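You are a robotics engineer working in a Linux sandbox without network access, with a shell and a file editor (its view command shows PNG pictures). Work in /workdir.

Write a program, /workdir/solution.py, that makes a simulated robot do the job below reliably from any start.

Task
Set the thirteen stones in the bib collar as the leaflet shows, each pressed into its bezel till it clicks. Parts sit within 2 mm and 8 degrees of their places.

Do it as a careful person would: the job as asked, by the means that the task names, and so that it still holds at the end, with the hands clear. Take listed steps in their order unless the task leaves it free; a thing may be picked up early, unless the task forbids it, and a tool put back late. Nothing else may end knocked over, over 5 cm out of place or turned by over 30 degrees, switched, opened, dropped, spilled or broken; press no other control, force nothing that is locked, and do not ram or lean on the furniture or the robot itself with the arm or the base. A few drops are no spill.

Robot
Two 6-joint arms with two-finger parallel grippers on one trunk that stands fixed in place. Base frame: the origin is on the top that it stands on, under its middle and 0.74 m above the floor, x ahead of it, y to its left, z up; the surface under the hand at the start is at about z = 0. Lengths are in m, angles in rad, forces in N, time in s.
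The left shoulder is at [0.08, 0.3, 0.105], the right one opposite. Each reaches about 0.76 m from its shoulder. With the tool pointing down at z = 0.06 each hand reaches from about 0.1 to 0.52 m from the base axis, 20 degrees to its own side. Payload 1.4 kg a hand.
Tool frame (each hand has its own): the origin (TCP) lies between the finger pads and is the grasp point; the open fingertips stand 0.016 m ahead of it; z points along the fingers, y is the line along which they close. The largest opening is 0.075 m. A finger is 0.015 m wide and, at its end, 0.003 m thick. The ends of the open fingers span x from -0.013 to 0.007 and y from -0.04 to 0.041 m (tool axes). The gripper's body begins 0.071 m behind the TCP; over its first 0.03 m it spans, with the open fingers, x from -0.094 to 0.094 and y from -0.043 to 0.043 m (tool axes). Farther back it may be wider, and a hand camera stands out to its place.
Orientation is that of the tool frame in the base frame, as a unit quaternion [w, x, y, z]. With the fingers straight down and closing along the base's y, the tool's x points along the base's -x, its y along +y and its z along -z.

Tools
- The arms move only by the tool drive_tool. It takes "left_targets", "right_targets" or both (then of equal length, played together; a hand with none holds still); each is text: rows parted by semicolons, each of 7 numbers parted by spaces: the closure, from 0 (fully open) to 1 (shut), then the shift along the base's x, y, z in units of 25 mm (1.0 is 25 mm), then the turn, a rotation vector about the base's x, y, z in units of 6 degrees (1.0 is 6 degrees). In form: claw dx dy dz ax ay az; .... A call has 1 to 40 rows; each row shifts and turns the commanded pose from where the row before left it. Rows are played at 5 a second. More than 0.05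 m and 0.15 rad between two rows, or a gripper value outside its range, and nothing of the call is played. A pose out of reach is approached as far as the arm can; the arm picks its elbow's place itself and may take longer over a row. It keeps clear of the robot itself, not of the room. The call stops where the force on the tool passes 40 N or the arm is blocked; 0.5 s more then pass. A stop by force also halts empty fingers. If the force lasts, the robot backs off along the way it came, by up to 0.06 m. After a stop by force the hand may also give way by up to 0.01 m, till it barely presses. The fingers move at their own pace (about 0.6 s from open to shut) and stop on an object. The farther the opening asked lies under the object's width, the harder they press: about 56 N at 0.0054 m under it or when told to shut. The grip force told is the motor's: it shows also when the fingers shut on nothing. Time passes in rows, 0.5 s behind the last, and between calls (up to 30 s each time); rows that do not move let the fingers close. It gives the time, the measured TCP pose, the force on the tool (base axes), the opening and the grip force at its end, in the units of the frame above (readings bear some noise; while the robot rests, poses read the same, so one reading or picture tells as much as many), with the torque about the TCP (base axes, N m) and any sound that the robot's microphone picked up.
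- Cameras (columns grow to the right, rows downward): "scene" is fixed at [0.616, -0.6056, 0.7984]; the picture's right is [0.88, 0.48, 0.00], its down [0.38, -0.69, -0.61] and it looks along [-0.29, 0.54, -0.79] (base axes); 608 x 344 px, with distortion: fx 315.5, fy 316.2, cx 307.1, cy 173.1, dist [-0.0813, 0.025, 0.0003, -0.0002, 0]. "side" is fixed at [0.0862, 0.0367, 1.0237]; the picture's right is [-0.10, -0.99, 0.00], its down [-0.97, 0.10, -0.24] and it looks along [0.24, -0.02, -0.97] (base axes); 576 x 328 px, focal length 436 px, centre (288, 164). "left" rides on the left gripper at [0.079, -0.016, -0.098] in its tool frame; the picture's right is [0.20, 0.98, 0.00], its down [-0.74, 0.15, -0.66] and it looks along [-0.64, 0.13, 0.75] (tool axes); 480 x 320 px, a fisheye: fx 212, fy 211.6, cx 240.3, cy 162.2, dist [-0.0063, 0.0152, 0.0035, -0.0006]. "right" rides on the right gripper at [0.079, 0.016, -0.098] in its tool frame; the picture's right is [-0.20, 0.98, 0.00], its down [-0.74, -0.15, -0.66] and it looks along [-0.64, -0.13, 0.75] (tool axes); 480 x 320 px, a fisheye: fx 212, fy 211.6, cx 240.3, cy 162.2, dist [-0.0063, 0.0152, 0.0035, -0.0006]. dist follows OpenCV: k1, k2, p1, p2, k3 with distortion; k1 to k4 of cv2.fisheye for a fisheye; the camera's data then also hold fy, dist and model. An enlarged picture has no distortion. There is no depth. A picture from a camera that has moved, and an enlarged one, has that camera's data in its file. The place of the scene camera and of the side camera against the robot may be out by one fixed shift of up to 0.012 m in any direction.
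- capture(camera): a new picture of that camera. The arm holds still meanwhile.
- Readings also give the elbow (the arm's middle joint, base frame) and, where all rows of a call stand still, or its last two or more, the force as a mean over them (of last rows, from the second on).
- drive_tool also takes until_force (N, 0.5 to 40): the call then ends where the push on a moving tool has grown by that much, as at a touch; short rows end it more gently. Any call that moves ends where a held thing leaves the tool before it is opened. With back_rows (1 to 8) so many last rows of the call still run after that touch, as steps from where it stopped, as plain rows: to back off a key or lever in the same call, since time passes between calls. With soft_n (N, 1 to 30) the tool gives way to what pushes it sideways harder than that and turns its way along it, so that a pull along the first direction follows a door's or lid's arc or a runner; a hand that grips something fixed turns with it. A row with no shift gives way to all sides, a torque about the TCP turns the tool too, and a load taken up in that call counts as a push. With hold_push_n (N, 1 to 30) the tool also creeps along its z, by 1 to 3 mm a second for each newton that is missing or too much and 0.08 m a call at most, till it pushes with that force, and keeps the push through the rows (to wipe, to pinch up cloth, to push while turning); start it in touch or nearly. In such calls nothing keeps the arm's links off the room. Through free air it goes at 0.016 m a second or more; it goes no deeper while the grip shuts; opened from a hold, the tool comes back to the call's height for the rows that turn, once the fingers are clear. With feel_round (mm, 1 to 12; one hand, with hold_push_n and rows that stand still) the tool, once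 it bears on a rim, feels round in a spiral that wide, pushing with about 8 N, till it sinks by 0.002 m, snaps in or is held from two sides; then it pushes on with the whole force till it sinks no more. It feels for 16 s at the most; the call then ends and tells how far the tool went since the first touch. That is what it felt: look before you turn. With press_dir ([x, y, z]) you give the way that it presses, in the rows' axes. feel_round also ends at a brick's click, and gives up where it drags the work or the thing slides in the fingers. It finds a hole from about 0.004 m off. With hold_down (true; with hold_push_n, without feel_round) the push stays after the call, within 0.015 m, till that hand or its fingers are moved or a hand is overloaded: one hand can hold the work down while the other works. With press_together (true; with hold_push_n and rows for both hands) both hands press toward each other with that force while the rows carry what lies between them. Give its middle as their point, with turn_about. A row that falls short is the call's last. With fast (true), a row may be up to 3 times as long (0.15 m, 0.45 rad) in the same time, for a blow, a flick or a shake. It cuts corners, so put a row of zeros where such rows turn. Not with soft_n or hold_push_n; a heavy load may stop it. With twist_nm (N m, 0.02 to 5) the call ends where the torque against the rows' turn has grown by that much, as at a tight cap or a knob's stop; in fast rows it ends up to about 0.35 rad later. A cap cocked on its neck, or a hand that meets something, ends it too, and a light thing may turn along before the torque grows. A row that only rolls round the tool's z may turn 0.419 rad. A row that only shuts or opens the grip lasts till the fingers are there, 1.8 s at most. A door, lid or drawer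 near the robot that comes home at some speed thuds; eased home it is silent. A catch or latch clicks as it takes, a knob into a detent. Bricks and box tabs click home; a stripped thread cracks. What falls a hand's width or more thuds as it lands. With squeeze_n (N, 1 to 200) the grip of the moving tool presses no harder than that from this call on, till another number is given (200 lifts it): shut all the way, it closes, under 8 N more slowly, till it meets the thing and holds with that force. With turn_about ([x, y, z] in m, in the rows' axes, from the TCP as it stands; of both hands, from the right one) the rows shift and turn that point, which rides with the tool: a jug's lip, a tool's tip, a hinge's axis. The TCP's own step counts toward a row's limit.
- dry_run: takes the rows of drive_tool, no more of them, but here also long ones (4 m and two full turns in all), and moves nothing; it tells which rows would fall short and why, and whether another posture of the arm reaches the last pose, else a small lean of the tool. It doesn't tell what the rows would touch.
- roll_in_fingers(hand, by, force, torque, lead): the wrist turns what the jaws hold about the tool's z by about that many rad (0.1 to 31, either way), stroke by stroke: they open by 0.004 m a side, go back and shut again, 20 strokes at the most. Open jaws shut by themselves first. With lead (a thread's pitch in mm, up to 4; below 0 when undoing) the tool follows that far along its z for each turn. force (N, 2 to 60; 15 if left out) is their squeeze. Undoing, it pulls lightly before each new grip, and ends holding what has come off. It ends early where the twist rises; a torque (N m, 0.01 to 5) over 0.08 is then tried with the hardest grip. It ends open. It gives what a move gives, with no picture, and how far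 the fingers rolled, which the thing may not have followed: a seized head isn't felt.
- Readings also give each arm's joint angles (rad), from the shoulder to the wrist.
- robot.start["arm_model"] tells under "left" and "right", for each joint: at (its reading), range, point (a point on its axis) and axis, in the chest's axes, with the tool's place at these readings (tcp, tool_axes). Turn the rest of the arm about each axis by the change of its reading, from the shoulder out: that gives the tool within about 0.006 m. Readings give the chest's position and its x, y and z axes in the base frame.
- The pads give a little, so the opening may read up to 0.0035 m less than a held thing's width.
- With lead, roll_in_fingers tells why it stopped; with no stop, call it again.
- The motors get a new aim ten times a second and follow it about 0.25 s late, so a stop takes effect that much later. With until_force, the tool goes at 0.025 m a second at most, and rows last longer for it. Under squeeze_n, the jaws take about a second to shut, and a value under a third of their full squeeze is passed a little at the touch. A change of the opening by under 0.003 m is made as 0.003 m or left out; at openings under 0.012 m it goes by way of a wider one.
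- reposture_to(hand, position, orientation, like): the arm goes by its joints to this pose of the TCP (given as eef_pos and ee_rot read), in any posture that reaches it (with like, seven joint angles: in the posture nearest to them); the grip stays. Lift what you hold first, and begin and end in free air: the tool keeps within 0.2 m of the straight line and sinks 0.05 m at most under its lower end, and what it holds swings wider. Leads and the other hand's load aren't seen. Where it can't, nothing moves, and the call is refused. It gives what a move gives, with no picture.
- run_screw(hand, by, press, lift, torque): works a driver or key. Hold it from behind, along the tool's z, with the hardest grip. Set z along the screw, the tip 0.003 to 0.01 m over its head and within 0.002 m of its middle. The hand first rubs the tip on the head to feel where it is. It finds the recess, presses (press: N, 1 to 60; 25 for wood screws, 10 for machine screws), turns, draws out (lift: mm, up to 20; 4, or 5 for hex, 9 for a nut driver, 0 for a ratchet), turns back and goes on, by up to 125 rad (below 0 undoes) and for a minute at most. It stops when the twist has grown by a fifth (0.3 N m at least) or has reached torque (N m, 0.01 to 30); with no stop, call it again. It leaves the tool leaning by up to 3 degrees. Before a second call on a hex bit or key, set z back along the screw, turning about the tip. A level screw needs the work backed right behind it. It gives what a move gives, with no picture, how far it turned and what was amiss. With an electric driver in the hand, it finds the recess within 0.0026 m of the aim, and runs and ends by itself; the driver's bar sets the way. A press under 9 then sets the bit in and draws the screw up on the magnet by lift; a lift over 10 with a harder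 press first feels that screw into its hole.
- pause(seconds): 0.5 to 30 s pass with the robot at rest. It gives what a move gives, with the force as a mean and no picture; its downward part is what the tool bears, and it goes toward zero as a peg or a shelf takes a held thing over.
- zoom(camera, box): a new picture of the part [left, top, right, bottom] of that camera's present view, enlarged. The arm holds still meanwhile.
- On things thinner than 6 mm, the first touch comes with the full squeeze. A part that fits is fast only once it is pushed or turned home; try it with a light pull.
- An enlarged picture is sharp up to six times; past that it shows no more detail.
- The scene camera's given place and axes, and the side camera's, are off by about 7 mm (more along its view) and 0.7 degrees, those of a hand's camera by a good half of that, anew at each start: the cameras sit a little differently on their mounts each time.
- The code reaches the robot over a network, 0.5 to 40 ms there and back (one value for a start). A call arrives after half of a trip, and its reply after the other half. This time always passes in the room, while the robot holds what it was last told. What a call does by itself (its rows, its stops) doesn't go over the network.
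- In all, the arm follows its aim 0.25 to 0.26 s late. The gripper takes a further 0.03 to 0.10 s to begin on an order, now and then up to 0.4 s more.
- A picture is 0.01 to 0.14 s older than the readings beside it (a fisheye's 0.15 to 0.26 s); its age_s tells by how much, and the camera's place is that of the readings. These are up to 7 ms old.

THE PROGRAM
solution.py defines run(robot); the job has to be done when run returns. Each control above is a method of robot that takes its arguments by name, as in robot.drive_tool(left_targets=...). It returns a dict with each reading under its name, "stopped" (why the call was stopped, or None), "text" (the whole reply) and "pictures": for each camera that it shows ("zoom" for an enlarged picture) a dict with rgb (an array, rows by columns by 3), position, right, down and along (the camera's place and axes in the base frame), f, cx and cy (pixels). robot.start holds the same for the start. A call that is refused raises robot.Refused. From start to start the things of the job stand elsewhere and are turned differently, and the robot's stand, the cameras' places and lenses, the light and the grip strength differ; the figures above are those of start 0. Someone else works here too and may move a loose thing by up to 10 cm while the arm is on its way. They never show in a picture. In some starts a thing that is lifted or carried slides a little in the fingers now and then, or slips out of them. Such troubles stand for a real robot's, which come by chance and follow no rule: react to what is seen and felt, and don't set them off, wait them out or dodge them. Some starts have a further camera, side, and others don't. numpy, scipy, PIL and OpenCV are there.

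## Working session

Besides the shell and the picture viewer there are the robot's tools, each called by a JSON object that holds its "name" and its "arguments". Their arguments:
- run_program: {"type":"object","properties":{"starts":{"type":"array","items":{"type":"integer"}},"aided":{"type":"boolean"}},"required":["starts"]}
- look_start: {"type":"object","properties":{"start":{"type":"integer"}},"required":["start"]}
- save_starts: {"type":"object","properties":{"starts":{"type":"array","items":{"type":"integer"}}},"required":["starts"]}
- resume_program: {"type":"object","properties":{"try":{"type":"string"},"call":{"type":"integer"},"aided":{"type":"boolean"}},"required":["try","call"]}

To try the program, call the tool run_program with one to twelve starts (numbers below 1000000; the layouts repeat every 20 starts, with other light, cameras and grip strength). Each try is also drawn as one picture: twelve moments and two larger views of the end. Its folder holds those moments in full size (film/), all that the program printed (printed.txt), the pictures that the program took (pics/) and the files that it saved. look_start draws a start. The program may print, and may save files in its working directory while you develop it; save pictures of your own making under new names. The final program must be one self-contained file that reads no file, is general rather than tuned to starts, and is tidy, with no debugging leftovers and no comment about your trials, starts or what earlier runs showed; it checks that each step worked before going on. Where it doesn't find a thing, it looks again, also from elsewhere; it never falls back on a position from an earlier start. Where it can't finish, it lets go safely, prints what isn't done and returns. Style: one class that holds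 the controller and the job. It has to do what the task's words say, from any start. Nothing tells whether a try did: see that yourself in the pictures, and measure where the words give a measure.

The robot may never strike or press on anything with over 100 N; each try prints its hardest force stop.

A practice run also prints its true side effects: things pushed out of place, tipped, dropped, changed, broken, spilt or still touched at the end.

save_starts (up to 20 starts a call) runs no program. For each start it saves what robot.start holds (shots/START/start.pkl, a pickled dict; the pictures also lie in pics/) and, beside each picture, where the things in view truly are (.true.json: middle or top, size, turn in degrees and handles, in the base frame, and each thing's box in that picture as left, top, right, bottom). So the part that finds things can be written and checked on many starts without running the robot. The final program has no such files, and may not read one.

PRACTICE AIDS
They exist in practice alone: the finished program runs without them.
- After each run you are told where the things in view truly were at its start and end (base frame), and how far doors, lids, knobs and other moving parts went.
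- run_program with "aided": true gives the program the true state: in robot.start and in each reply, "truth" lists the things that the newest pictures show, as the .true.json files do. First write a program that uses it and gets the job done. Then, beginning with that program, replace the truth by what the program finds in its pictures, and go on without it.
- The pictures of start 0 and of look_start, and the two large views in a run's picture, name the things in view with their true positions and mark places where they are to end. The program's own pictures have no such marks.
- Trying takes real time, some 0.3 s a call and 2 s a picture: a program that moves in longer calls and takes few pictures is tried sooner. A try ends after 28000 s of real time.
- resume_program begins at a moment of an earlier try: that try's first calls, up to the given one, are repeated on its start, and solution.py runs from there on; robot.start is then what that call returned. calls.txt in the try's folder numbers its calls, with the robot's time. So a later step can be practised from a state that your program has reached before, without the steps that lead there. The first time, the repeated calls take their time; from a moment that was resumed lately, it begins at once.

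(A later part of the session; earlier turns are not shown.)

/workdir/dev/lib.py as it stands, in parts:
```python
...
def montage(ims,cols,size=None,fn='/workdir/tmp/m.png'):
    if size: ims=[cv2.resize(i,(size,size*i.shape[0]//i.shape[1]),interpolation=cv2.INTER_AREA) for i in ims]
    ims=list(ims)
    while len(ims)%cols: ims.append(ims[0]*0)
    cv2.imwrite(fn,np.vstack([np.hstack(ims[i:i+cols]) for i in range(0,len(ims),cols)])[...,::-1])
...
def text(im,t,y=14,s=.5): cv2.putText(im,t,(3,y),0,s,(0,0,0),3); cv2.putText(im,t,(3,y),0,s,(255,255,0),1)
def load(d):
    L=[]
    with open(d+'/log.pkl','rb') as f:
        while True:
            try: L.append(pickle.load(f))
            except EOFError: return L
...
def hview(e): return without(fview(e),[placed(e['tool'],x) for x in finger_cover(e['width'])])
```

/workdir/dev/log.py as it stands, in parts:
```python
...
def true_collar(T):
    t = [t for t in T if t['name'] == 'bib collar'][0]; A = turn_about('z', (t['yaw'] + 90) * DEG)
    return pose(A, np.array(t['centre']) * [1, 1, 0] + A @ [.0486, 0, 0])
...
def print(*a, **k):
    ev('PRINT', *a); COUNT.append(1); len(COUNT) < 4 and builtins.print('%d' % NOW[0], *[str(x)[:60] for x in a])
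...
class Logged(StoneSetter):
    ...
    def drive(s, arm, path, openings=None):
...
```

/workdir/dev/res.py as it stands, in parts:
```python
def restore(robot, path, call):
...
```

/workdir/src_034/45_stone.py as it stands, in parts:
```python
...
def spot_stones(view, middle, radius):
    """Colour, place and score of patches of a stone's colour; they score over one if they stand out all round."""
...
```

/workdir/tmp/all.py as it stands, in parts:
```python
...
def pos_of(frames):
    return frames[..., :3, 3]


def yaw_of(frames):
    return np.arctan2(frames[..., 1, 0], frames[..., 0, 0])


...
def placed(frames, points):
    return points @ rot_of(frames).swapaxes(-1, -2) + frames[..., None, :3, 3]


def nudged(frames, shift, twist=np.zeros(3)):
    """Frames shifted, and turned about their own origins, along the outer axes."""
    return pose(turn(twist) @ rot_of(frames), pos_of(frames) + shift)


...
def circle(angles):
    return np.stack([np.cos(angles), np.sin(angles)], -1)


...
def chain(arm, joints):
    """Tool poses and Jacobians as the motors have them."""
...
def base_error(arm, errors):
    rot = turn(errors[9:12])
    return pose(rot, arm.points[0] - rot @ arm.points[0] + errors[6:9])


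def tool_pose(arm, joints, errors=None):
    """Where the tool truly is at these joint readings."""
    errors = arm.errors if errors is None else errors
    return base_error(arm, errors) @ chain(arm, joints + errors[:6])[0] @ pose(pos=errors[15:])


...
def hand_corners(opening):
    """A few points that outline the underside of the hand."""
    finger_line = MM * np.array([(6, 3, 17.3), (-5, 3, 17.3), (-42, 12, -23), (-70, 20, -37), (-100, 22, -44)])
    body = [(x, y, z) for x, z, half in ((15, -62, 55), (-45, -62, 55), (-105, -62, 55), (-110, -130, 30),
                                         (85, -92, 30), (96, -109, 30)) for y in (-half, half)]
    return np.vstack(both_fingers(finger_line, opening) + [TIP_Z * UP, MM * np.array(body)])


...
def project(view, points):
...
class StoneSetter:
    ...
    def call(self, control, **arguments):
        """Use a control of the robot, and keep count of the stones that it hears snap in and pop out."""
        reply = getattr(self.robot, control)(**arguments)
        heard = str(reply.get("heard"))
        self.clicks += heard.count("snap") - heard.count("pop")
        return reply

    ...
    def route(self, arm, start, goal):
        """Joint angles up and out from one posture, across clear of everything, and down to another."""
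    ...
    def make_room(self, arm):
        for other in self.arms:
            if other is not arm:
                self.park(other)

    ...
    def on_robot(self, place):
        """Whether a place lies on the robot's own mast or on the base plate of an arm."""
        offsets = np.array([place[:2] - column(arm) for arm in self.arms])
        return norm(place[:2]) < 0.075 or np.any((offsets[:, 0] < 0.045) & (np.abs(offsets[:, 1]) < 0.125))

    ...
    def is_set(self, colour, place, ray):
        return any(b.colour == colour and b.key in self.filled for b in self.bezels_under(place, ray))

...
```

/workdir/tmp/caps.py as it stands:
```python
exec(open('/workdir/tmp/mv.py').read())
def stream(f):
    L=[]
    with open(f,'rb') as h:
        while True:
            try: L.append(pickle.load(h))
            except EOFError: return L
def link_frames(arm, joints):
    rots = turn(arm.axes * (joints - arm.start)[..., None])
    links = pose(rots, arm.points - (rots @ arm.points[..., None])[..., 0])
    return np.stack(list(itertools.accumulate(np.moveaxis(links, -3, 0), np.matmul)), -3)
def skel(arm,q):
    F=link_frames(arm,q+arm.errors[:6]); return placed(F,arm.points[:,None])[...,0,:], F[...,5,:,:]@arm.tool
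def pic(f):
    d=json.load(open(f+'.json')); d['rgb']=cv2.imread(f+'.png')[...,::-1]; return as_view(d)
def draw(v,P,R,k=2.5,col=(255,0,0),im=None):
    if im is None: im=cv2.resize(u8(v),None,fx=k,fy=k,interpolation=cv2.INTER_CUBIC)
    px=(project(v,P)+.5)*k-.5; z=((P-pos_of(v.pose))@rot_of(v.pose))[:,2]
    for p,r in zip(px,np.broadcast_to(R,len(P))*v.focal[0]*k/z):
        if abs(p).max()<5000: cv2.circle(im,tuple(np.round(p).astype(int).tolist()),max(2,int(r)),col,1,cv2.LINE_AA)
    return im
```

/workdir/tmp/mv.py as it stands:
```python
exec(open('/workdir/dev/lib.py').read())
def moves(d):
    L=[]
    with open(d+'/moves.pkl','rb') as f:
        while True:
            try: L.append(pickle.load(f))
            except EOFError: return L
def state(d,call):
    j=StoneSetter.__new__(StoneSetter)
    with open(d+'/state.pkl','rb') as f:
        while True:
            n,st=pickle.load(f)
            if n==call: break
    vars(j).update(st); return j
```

View /workdir/tmp/m.png

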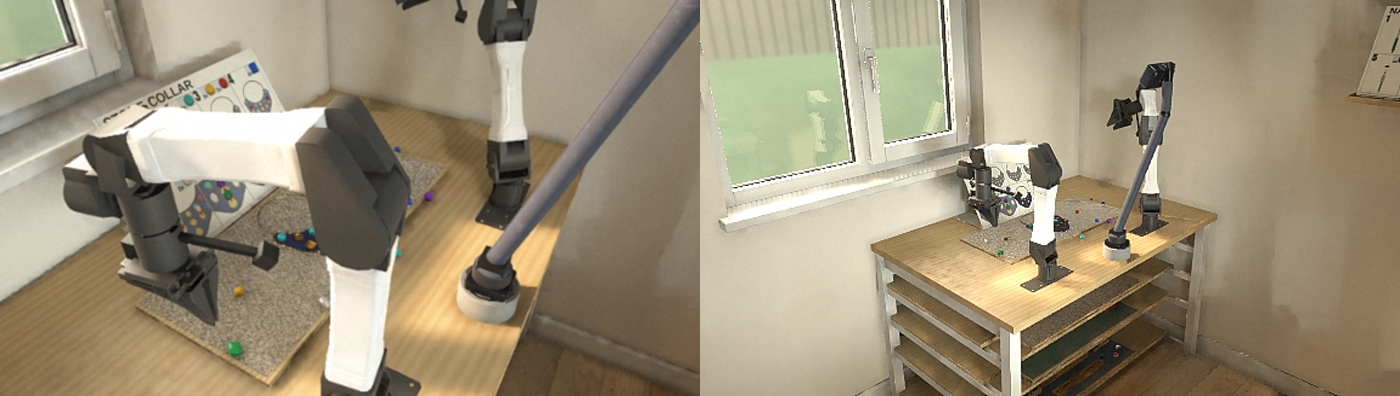

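```bash
cd /workdir; cat > tmp/walls.py <<'E'
exec(open('/workdir/tmp/caps.py').read())
import glob
def body(arm,q):
    F=base_error(arm,arm.errors)@link_frames(arm,q+arm.errors[:6]); S=placed(F,arm.points[:,None])[...,0,:]
    return S, placed(tool_pose(arm,q),hand_corners(.075))
def wallgaps(j,arm,q):
    S,H=body(arm,q); B=inv(j.board); S=placed(B,S); H=placed(B,H)
    return np.stack([S[...,2,1]-.05+.61, S[...,3:,1].min(-1)-.04+.61, H[...,1].min(-1)+.61, .325-S[...,2:,0].max(-1)-.04, .325-H[...,0].max(-1)],-1)
if __name__=='__main__':
  for r in sorted(glob.glob('runs/029_*')+glob.glob('runs/03[0-5]_*')):
    try: st=stream(r+'/state.pkl')[0][1]
    except Exception: continue
    j=StoneSetter.__new__(StoneSetter); vars(j).update(st); A={a.side:a for a in j.arms}
    G=[];zs=[]
    for m in moves(r):
        G.append(wallgaps(j,A[m['h']],m['path']).min(0)); zs.append(tool_pose(A[m['h']],m['path'])[:,2,3].max())
    G=np.array(G)
    print(r[5:],'board',pos_of(j.board)[:2].round(2),round(np.degrees(yaw_of(j.board))),(G.min(0)*1e3).round(),'maxz %.2f'%max(zs),'n>.27',(np.array(zs)>.27).sum())
E
python3 tmp/walls.py
```

```text
029_start0 board [ 0.36 -0.12] 0 [266. 217. 193. 108. 113.] maxz 0.24 n>.27 0
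029_start10 board [ 0.38 -0.01] 0 [193. 229. 204. 106. 115.] maxz 0.20 n>.27 0
029_start11 board [ 0.36 -0.02] 0 [178.  56.  29. 127. 106.] maxz 0.21 n>.27 0
029_start12 board [0.37 0.03] 0 [140. 176. 155. 105. 111.] maxz 0.20 n>.27 0
029_start14 board [ 0.3  -0.07] 0 [250. 180. 174. 106. 117.] maxz 0.21 n>.27 0
029_start16 board [ 0.37 -0.11] 0 [249. 164. 145. 127. 114.] maxz 0.20 n>.27 0
029_start3 board [ 0.37 -0.13] 0 [254. 177. 159. 116. 127.] maxz 0.20 n>.27 0
029_start7 board [ 0.36 -0.03] -5 [267. 230. 205. 103. 105.] maxz 0.22 n>.27 0
030_start21 board [0.38 0.  ] 0 [222. 230. 207. 111. 111.] maxz 0.20 n>.27 0
030_start22 board [0.31 0.02] 0 [152.  67.  82.  88. 104.] maxz 0.23 n>.27 0
030_start24 board [ 0.42 -0.12] 45 [489. 267. 259.  -6. -14.] maxz 0.25 n>.27 0
030_start25 board [ 0.36 -0.03] 0 [229. 214. 197.  95. 107.] maxz 0.20 n>.27 0
030_start26 board [0.36 0.  ] 0 [166.  86.  91. 101. 117.] maxz 0.21 n>.27 0
030_start28 board [ 0.37 -0.13] 0 [324. 169. 157. 106. 106.] maxz 0.21 n>.27 0
030_start29 board [ 0.36 -0.01] 0 [179. 227. 206.  91. 108.] maxz 0.20 n>.27 0
030_start33 board [ 0.37 -0.13] 0 [287. 147. 138. 108. 107.] maxz 0.20 n>.27 0
030_start35 board [ 0.36 -0.11] 0 [323. 240. 209. 109.  97.] maxz 0.20 n>.27 0
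030_start37 board [ 0.37 -0.12] 0 [265. 192. 173.  93.  97.] maxz 0.20 n>.27 0
030_start38 board [ 0.37 -0.13] 0 [310. 199. 184. 112. 114.] maxz 0.20 n>.27 0
030_start39 board [ 0.32 -0.08] 0 [242. 232. 196.  88.  93.] maxz 0.23 n>.27 0
031_start0 board [ 0.36 -0.12] 0 [265. 218. 194. 109. 110.] maxz 0.27 n>.27 0
031_start15 board [ 0.37 -0.12] 0 [310. 239. 209. 104. 111.] maxz 0.20 n>.27 0
031_start18 board [ 0.36 -0.13] 0 [258.  53.  24. 105.  80.] maxz 0.21 n>.27 0
031_start19 board [ 0.33 -0.07] 0 [211.  36.  22.  86.  80.] maxz 0.24 n>.27 0
031_start5 board [ 0.37 -0.02] 0 [200. 220. 196.  96. 108.] maxz 0.21 n>.27 0
031_start8 board [ 0.37 -0.12] 0 [280.  59.  37. 111. 104.] maxz 0.21 n>.27 0
032_start0 board [ 0.36 -0.12] 0 [266. 217. 193. 106. 112.] maxz 0.24 n>.27 0
032_start11 board [ 0.36 -0.02] 0 [177.  71.  46. 121. 106.] maxz 0.37 n>.27 1
032_start13 board [ 0.36 -0.13] 0 [287. 149. 138. 122. 117.] maxz 0.20 n>.27 0
032_start15 board [ 0.37 -0.12] 0 [308. 222. 197.  82.  90.] maxz 0.20 n>.27 0
032_start18 board [ 0.36 -0.13] 0 [312. 212. 190. 113. 118.] maxz 0.21 n>.27 0
032_start19 board [ 0.33 -0.07] 0 [215.  41.  28.  86.  67.] maxz 0.37 n>.27 3
032_start5 board [ 0.37 -0.02] 0 [153.  85.  69.  94.  58.] maxz 0.22 n>.27 0
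032_start8 board [ 0.37 -0.12] 0 [326. 169. 156. 111. 110.] maxz 0.21 n>.27 0
033_start1 board [ 0.36 -0.02] 0 [157.  37.  22. 115. 105.] maxz 0.35 n>.27 2
033_start10 board [ 0.38 -0.01] 0 [194. 210. 187. 106. 115.] maxz 0.20 n>.27 0
033_start14 board [ 0.3  -0.07] 0 [252. 181. 175. 113. 125.] maxz 0.21 n>.27 0
033_start2 board [0.32 0.03] 0 [147.  64.  80.  90. 105.] maxz 0.20 n>.27 0
033_start4 board [ 0.42 -0.07] 45 [476. 250. 258.  -7. -14.] maxz 0.25 n>.27 0
033_start6 board [ 0.36 -0.04] 0 [137.  86.  91. 100. 115.] maxz 0.20 n>.27 0
035_start51 board [ 0.37 -0.01] 0 [176.   5. -11. 108. 107.] maxz 0.37 n>.27 1
035_start53 board [ 0.38 -0.13] 0 [295. 148. 137. 107.  99.] maxz 0.20 n>.27 0
035_start71 board [ 0.37 -0.01] 0 [169. 153. 129. 110. 118.] maxz 0.20 n>.27 0
035_start73 board [ 0.36 -0.11] 0 [269. 147. 136. 122. 118.] maxz 0.20 n>.27 0
```

```bash
cd /workdir; sed -n 150,231p src/45_stone.py; python3 - <<'E'
exec(open('/workdir/tmp/caps.py').read())
L=load('runs/035_start51'); P=np.array([.1902,-.0209,.0077]); ims=[]
for e in L:
    if 'scan' in e['by'] and e['call']<302:
        d=norm((e['target']-P)[:2])
        if d<.2:
            v=hview(e); px=project(v,P); r=.1 if 'search' in e['by'] else .06
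            f=[(c,round(s,2)) for c,p,s in spot_stones(v,e['target'],r) if norm((p-P)[:2])<.025]
            print(e['call'],e['h'],e['target'].round(3),round(d,3),px.round(),v.rgb.shape,f)
            im=u8(v); cv2.circle(im,tuple(px.astype(int).tolist()),25,(255,0,0),1); text(im,str(e['call'])); ims.append(cv2.resize(im,(350,350)))
montage(ims,4)
E
```

```text
    """For each pose, its outline's best match nearby in the view, and the ray to where that is."""
    edges = np.nan_to_num(close.edges, nan=0.25)
    maps = [blurred(cv2.dilate(one_way, np.ones((5, 5), np.uint8)), 2)[1::3, 1::3] for one_way in edges]
    maps = np.pad(np.uint8(255 * np.array(maps)), [(0, 0), (reach, reach), (reach, reach)])
    windows = np.lib.stride_tricks.sliding_window_view(maps, (2 * reach + 1,) * 2, (1, 2))
    scores, shifts = [], []
    for stone in stones:
        pixels, _, facing, _ = stone_edges(close, shape, stone, 40)
        cells = np.clip(pixels[:40] / 3, 0, CLOSE_SIZE // 3 - 1).astype(int)
        match = windows[facing[:40], cells[:, 1], cells[:, 0]].sum(0, dtype=np.uint16) / (255 * 40) - penalty
        scores.append(match.max())
        shifts.append(np.unravel_index(match.argmax(), match.shape)[::-1])
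    moved = pos_of(stones) + 3 * CLOSE_CELL * (np.array(shifts) - reach) @ rot_of(close.pose)[:, :2].T
    return np.array(scores), unit(moved - pos_of(close.pose))


def fit_stone(closes, shape, place, floor, may_lean):
    """How well a stone that rests on a floor near a place explains the views, and its pose."""
    rots = resting_turns(shape)
    heights = floor + rest_height(shape, rots)
    stones = pose(rots, np.c_[np.tile(place[:2], (len(rots), 1)), heights])
    matches = [search_outlines(close, shape, stones) for close in closes]
    across = [np.eye(3) - rays[:, :, None] * rays[:, None] for _, rays in matches]
    pull = (VIEW_SLACK / HEIGHT_SLACK)**2 * np.outer(UP, UP)
    aims = sum(a @ pos_of(close.pose) for a, close in zip(across, closes)) + pos_of(stones) @ pull
    middles = np.linalg.solve(sum(across) + pull, aims[..., None])[..., 0]
    misses = np.array([(a @ (middles - pos_of(close.pose))[..., None])[..., 0] for a, close in zip(across, closes)])
    scores = np.mean([s for s, _ in matches], 0) - 0.05 * (norm(misses, axis=-1).sum(0) / (4 * MM))**2
    flat = np.abs(rots[:, 2, 2]) > 0.999
    picks = [np.where(rots[:, 2, 2] * way > 0.999, scores, -9).argmax() for way in (1, -1)]
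    for _ in range(5):
        picks.append(np.where(flat, -9, scores).argmax())
        scores[rots[:, :, 2] @ rots[picks[-1], :, 2] > 0.93] = -9
    fits = []
    for i in picks:
        lean = 0.002 if flat[i] else 0.15
        slack = np.diag([0.01, 0.01, HEIGHT_SLACK, lean, lean, 0.15])
        stones, worth = refine_stone(closes, shape, middles[i] - misses[:, i], pose(rots[i], middles[i]), slack)
        worth += foot_support(closes, shape, stones, flat[i])
        if not flat[i]:
            worth -= 0.03 if may_lean or tilt_of(stones[-1]) > 80 * DEG else 0.1
        worth -= 0.01 * ((stones[-1, 2, 3] - rest_height(shape, stones[-1]) - floor) / HEIGHT_SLACK)**2
        fits.append((worth, stones[-1]))
    return max(fits, key=lambda fit: fit[0])


def track_stone(close, shape, stone, slack, reach):
    """Find a stone again near a pose, within a slack (6 x 6) and a reach in the picture; gives pose and support."""
    cells = int(reach / (3 * CLOSE_CELL))
    shifts = 3 * CLOSE_CELL * np.stack(np.meshgrid(*[np.arange(-cells, cells + 1)] * 2), -1)
    across = rot_of(close.pose)[:, :2].T @ slack[:3, :3]
    penalty = 0.02 * (shifts @ inv(across @ across.T) * shifts).sum(-1)
    ray = search_outlines(close, shape, stone[None], cells, penalty)[1][0]
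    lens, weights = pos_of(close.pose), inv(slack[:3, :3])
    depth = (weights @ ray) @ (weights @ (pos_of(stone) - lens)) / norm(weights @ ray)**2
    stones, support = refine_stone([close], shape, (lens + depth * ray)[None], stone, slack)
    return stones[0], support


def spot_stones(view, middle, radius):
    """Colour, place and score of patches of a stone's colour; they score over one if they stand out all round."""
    cell, ring = 1.5 * MM, 13
    span = np.array([-1, 1]) * (radius + ring * cell)
    grid = plane_grid(middle[0] + span, middle[1] + span, cell, MAT_Z)
    tint = blurred(chroma(sample(blurred(view.rgb, 1.5), project(view, grid))), 1.7)
    known = np.array(list(COLOURS.values()))
    lengths = norm(known - BACKGROUND, axis=1)
    likeness = np.nan_to_num(1 - norm(tint[..., None, :] - known, axis=-1) / np.maximum(lengths, 0.4), nan=-1)
    steps = np.round(ring * circle(np.arange(12) * np.pi / 6)).astype(int)
    lifts = np.array([tint - np.roll(tint, step, (0, 1)) for step in steps])
    disc = cv2.getStructuringElement(cv2.MORPH_ELLIPSE, (5, 5))
    for kind, colour in enumerate(COLOURS):
        like = np.float32(likeness[..., kind])
        lift = np.sort(lifts @ unit(known[kind] - BACKGROUND), axis=0)
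        contrast = np.where(np.isfinite(lift[7]), lift[1] / lengths[kind], 0).clip(0, 1)
        own = (likeness.argmax(-1) == kind) & (like > (0.35 if colour == "white" else 0.55))
        if colour == "white":  # where gold meets blue, a thin line looks white too
            own &= cv2.erode(np.where(like > -1, like, 1), disc) > 0.65 * like
        scores = blurred(np.float32(own * (like + contrast)), 1.0)
        peaks = (scores > 0.55) & (scores == cv2.dilate(scores, np.ones((17, 17), np.uint8)))
        for i, j in np.argwhere(peaks[ring:-ring, ring:-ring]) + ring:
            yield colour, grid[i, j], scores[i, j]
84 left [0.301 0.145 0.012] 0.199 [-133.  164.] (480, 480, 3) []
91 right [0.151 0.145 0.012] 0.171 [  62. -123.] (480, 480, 3) []
94 right [ 0.301 -0.015  0.012] 0.11 [385.  55.] (480, 480, 3) []
100 right [ 0.151 -0.015  0.012] 0.04 [179. 274.] (480, 480, 3) [('teal', np.float32(0.61))]
103 right [ 0.301 -0.175  0.012] 0.19 [607. 110.] (480, 480, 3) []
110 left [ 0.151 -0.175  0.012] 0.159 [ 438. -219.] (480, 480, 3) []
173 left [ 0.001 -0.015  0.012] 0.19 [635. 218.] (480, 480, 3) []
284 left [0.361 0.045 0.012] 0.183 [-106.   20.] (480, 480, 3) []
287 left [0.211 0.045 0.012] 0.069 [150. 310.] (480, 480, 3) [('teal', np.float32(1.87))]
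294 right [ 0.191 -0.021  0.006] 0.001 [240. 275.] (480, 480, 3) [('teal', np.float32(1.94))]
```

View /workdir/tmp/m.png

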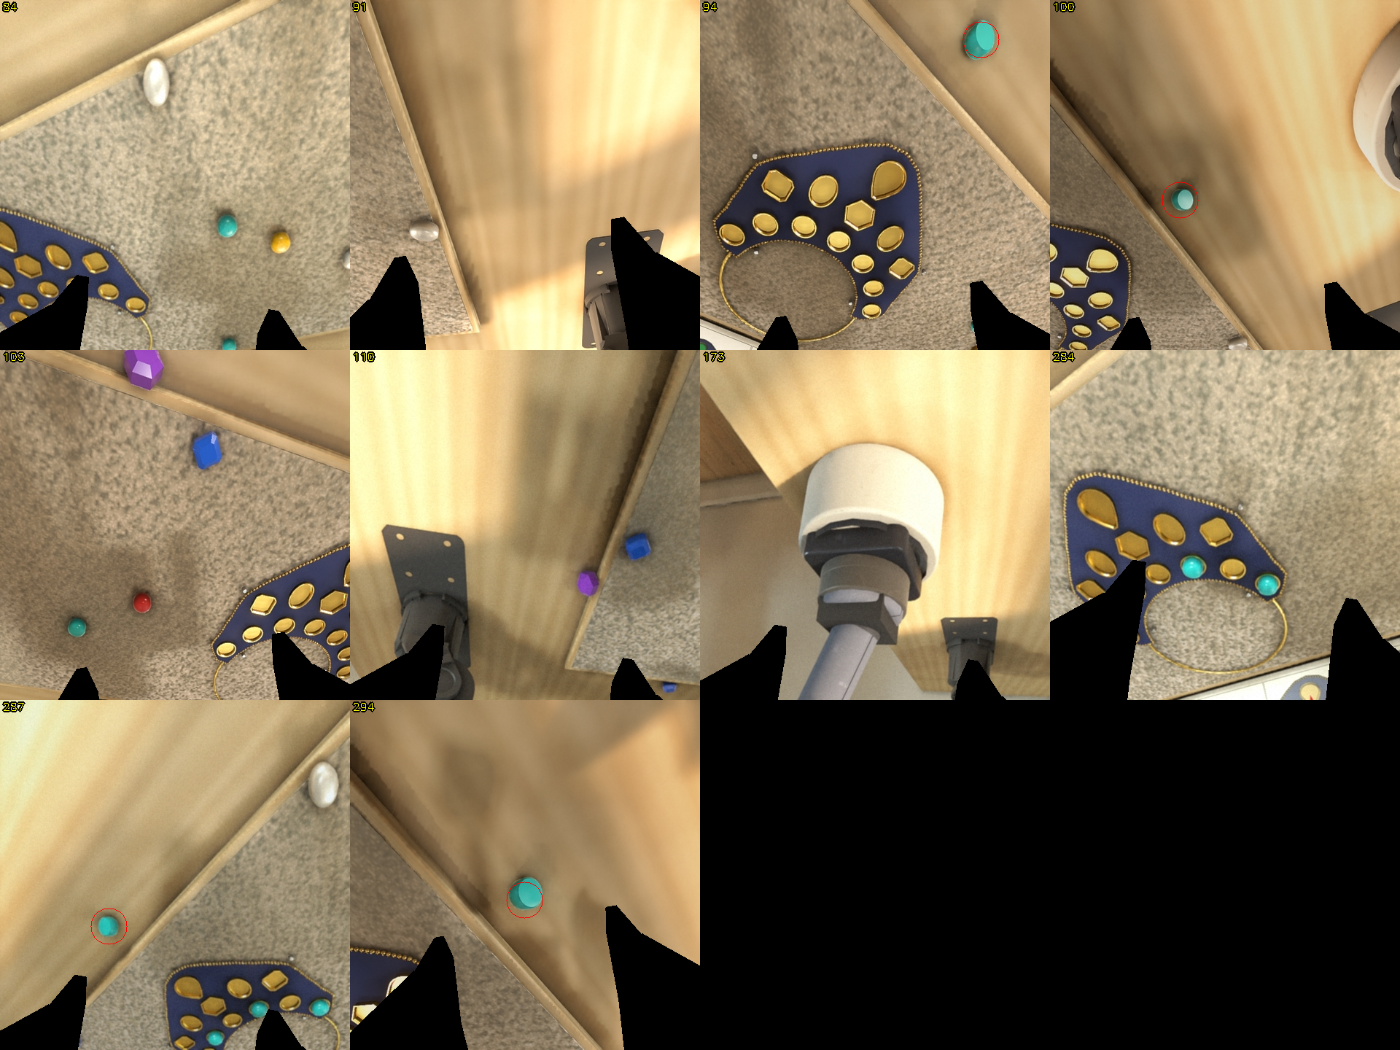

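```bash
cd /workdir; cat > tmp/weak.py <<'E'
exec(open('/workdir/tmp/caps.py').read())
import glob,collections
from multiprocessing import Pool
def one(r):
    L=load(r); out=[]
    j=StoneSetter.__new__(StoneSetter); vars(j).update(stream(r+'/state.pkl')[0][1])
    for e in L:
        if 'scan' not in e['by'] or not e['truth'] or not any(t['name']=='bib collar' for t in e['truth']): 
            if 'scan' not in e['by'] or not e['truth']: continue
        C=[x for x in L if x['truth'] and any(t['name']=='bib collar' for t in x['truth']) and x['call']>=e['call']][:1]
        if not C: continue
        M=true_collar(C[0]['truth'])@inv(e['collar'])
        j.collar=e['collar']; j.filled=e['filled']; v=hview(e); rad=.1 if 'search' in e['by'] else .06
        for c,p,s in spot_stones(v,e['target'],rad):
            floor,ray=j.floor(p),p-pos_of(v.pose); p=p+ray*(floor+.006-p[2])/ray[2]
            if floor>BEZEL_Z or j.is_set(c,p,ray) or j.on_robot(p) or c==e['held']: continue
            P=placed(M,p[None])[0]
            true=any(t['name'].startswith(c) and 'stone' in t['name'] and norm((np.array(t['centre'])-P)[:2])<.02 for t in e['truth'])
            out.append((r,e['call'],c,float(s),true,j.floor(p,.012)==BEZEL_Z,p))
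    return out
R=sorted(glob.glob('runs/03[035]_*/log.pkl'))
with Pool(8) as P: O=sum(P.map(one,[r[:-8] for r in R]),[])
pickle.dump(O,open('tmp/weak.pkl','wb'))
for c in COLOURS:
  for bib in (False,True):
    print(c,'bib' if bib else '   ',[(lo,sum(1 for o in O if o[2]==c and o[5]==bib and lo<=o[3]<hi and o[4]),sum(1 for o in O if o[2]==c and o[5]==bib and lo<=o[3]<hi and not o[4])) for lo,hi in ((.55,.75),(.75,.95),(.95,1.25),(1.25,9))])
print(len(R))
E
nproc; time python3 tmp/weak.py
```

```text
2
red     [(0.55, 0, 0), (0.75, 1, 0), (0.95, 1, 0), (1.25, 122, 2)]
red bib [(0.55, 0, 0), (0.75, 0, 0), (0.95, 0, 0), (1.25, 3, 0)]
yellow     [(0.55, 0, 0), (0.75, 2, 0), (0.95, 1, 0), (1.25, 71, 0)]
yellow bib [(0.55, 0, 9), (0.75, 0, 2), (0.95, 0, 26), (1.25, 2, 84)]
green     [(0.55, 2, 0), (0.75, 3, 0), (0.95, 0, 0), (1.25, 90, 2)]
green bib [(0.55, 0, 0), (0.75, 0, 0), (0.95, 0, 0), (1.25, 2, 0)]
teal     [(0.55, 1, 0), (0.75, 3, 0), (0.95, 1, 0), (1.25, 227, 1)]
teal bib [(0.55, 0, 0), (0.75, 1, 0), (0.95, 1, 0), (1.25, 11, 0)]
blue     [(0.55, 2, 0), (0.75, 2, 0), (0.95, 0, 0), (1.25, 141, 2)]
blue bib [(0.55, 0, 43), (0.75, 0, 4), (0.95, 0, 0), (1.25, 0, 0)]
purple     [(0.55, 0, 0), (0.75, 0, 0), (0.95, 0, 0), (1.25, 76, 5)]
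purple bib [(0.55, 0, 0), (0.75, 0, 0), (0.95, 0, 0), (1.25, 4, 0)]
white     [(0.55, 1, 3393), (0.75, 2, 956), (0.95, 10, 37), (1.25, 141, 3)]
white bib [(0.55, 0, 434), (0.75, 10, 274), (0.95, 4, 235), (1.25, 0, 56)]
22
real	0m20.560s
user	0m33.928s
sys	0m3.484s
```

```bash
cd /workdir; grep "=====" runs/035_start53/events.txt | tail -1; cat src/50_grasp.py; cat > dev/e40.py <<'E'
def run(robot):
    j = restore(robot, '035_start53', 568)
    L, R = j.arms
    q = np.radians([[77, 38, 84, 11, 74, -14]])
    j.make_room(L)
    def probe(closure):
        stay = nudged(chain(L, q[0] + L.lag[:6])[0], L.lag[12:])
        path = nudged(chain(L, j.route(L, L.joints, q[0])[::2] + L.lag[:6])[0], L.lag[12:])
        more = nudged(stay, np.outer(np.arange(1, 16) * .004, [0, -1, 0]))
        c = np.concatenate([L.command[None], path, stay[None], more])
        steps = gap(c[:-1], c[1:]) / np.repeat([0.025, 6 * DEG], 3)
        t = j.call('dry_run', left_targets=";".join(" ".join("%.4f" % n for n in (closure, *s)) for s in steps))['text']
        builtins.print(closure, 'w', L.width, len(path) + 1, t[:150])
    for c in (0, .5, 1): probe(c)
    j.drive(L, np.tile(L.aim, (5, 1)), 0.0 if L.width > .03 else FULL_OPENING)
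    for c in (0, .5, 1): probe(c)
E
python3 dev/build.py dev/log.py dev/res.py dev/e40.py
```

```text
568 908 ===== (112, 0) purple


# ---------------------------------------------------------------- holding a stone

HOVER = 24 * MM
RUN_UP = 12 * MM
PLAY = 5 * MM
EMPTY_WIDTH = 6 * MM
SEATING_GRIP = 4.3 * MM
SEATING_TILTS = DEG * np.array([-6, 0, 6, 12])
TILTS = DEG * np.array([-28, -24, -18, -10, 0, 10, 20, 30, 38, 44, 50])

# Directions in which the fingers may close on a stone, in degrees, and how poor a hold each gives.
CLOSINGS = {
    "round": [(angle, 0) for angle in range(0, 180, 15)],
    "oval": [(90, 0), (0, 0.5)],
    "square": [(0, 0), (90, 0), (45, 0.6), (135, 0.6)],
    "hexagon": [(angle, 0.6 * (angle % 60 > 0)) for angle in range(0, 180, 30)],
    "drop": [(90, 0), (75, 0.1), (105, 0.1), (62, 0.3), (118, 0.3), (0, 0.8)],
}


def pinches(shape, stone):
    """The level pinches of a stone: tool yaw, flaw, width, and the middle and top of what the pads touch."""
    if abs(stone[2, 2]) > 0.97:
        angles, flaws = np.transpose(CLOSINGS[shape])
        ways = lifted(circle(angles * DEG), 0) @ rot_of(stone).T
    else:
        skews = DEG * np.array([0, -15, 15, -35, 35, -60, 60, 90])
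        ways, flaws = turn_about("z", skews) @ np.cross(UP, stone[:3, 2]), 0.5 + 2 * np.abs(skews)
    corners = placed(stone, BODIES[shape])
    for way, flaw in zip(unit(np.vstack([ways, -ways]) * LEVEL), np.tile(flaws, 2)):
        along = corners @ way
        sides = corners[along > along.max() - 0.3 * MM], corners[along < along.min() + 0.3 * MM]
        middle = np.mean([side.mean(0) for side in sides], axis=0)
        top = np.r_[middle[:2], np.mean([side[:, 2].max() for side in sides])]
        yield Record(yaw=np.arctan2(-way[0], way[1]), flaw=flaw, width=np.ptp(along), middle=middle, top=top)


def bite(tools, pinch):
    """How far inside the pads' edges the stone is gripped."""
    x, _, z = np.moveaxis(placed(inv(tools), np.linspace(pinch.middle, pinch.top, 5)), -1, 0)
    sideways = np.minimum(6 * MM - x, x + 5 * MM + 0.9 * (TIP_Z - z))
    return np.minimum(TIP_Z - z, 1.3 * sideways).max(-1)


def work_left(tilts):
    """What remains to be done about a stone that is let go at these tilts."""
    return np.interp(tilts / DEG, [0, 30, 45, 58, 76, 90, 103, 112, 180], [0, 0.6, 2.5, 7, 4.6, 4, 4.5, 9, 10])


def release_tilts(hold):
    """The tool's tilts at which to set a held stone down, best first, and what each leaves to do."""
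    left = work_left(tilt_of(tool_rot(0.0, TILTS) @ rot_of(hold))) + 0.3 * np.abs(TILTS)
    order = left.argsort()[:3]
    return TILTS[order], left[order]
```

{"name": "resume_program", "arguments": {"try": "035_start53", "call": 568}}

```text
start 53: the program ran to its end; ended at 913 s after 8 calls; force stops 0; side effects: none; picture: runs/040_start53/film.png
truly, at the start (base frame, m): teal round stone middle [0.419, -0.246, 0.018], turned 86.0 degrees; teal round stone middle [0.431, 0.104, 0.018], turned 100.0 degrees; teal round stone middle [0.49, -0.298, 0.018], turned -179.0 degrees; teal round stone middle [0.28, 0.231, 0.006], turned 59.0 degrees; red round stone middle [0.359, -0.474, 0.006], turned 44.0 degrees; red round stone middle [0.364, -0.321, 0.018], turned 43.0 degrees; yellow round stone middle [0.482, 0.008, 0.018], turned 88.0 degrees; purple hexagon stone middle [0.149, -0.296, 0.006], turned -121.0 degrees; green drop stone middle [0.312, 0.081, 0.018], turned 61.0 degrees; white oval stone middle [0.445, 0.161, 0.018], turned 44.0 degrees; white oval stone middle [0.197, 0.067, 0.006], turned -19.0 degrees; blue square stone middle [0.344, -0.432, 0.018], turned -81.0 degrees; blue square stone middle [0.193, -0.177, 0.006], turned 151.0 degrees; beige project board middle [0.365, -0.12, 0.009], turned -90.0 degrees; bib collar middle [0.378, -0.12, 0.015], turned -90.0 degrees; leaflet middle [0.636, -0.069, 0.133], turned -91.0 degrees
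truly, at the end (base frame, m): teal round stone middle [0.347, -0.15, 0.021], turned 115.0 degrees; teal round stone middle [0.348, -0.089, 0.021], turned -122.0 degrees; teal round stone middle [0.39, -0.194, 0.021], turned -75.0 degrees; teal round stone middle [0.39, -0.045, 0.021], turned 46.0 degrees; red round stone middle [0.364, -0.176, 0.021], turned 134.0 degrees; red round stone middle [0.365, -0.063, 0.021], turned 45.0 degrees; yellow round stone middle [0.342, -0.119, 0.021], turned 39.0 degrees; purple hexagon stone middle [0.149, -0.296, 0.006], turned -121.0 degrees; green drop stone middle [0.278, -0.119, 0.021], turned -88.0 degrees; white oval stone middle [0.313, -0.085, 0.021], turned 93.0 degrees; white oval stone middle [0.313, -0.153, 0.021], turned -90.0 degrees; blue square stone middle [0.33, -0.183, 0.021], turned -90.0 degrees; blue square stone middle [0.33, -0.056, 0.021], turned 0.0 degrees; bib collar middle [0.375, -0.12, 0.015], turned -90.0 degrees; beige project board middle [0.365, -0.12, 0.009], turned -90.0 degrees
0 w 0.005 15 left hand would fall short: row 22, 23, 24, 25, 26, 27, 28, 29, 30 (row 22: the arm would meet the other arm; short by 0.006 m and 0.0 rad; no clear p
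0.5 w 0.005 15 left hand would fall short: row 22, 23, 24, 25, 26, 27, 28, 29, 30 (row 22: the arm would meet the other arm; short by 0.006 m and 0.0 rad; no clear p
1 w 0.005 15 left hand would fall short: row 22, 23, 24, 25, 26, 27, 28, 29, 30 (row 22: the arm would meet the other arm; short by 0.006 m and 0.0 rad; no clear p
0 w 0.0745 15 left hand would fall short: row 13, 14, 15, 16, 17, 18, 19, 20, 21, 22, 23, 24, 25, 26, 27, 28, 29, 30 (row 13: the arm would meet the other arm; shor
0.5 w 0.0745 15 left hand would fall short: row 13, 14, 15, 16, 17, 18, 19, 20, 21, 22, 23, 24, 25, 26, 27, 28, 29, 30 (row 13: the arm would meet the other arm; shor
1 w 0.0745 15 left hand would fall short: row 13, 14, 15, 16, 17, 18, 19, 20, 21, 22, 23, 24, 25, 26, 27, 28, 29, 30 (row 13: the arm would meet the other arm; shor
```

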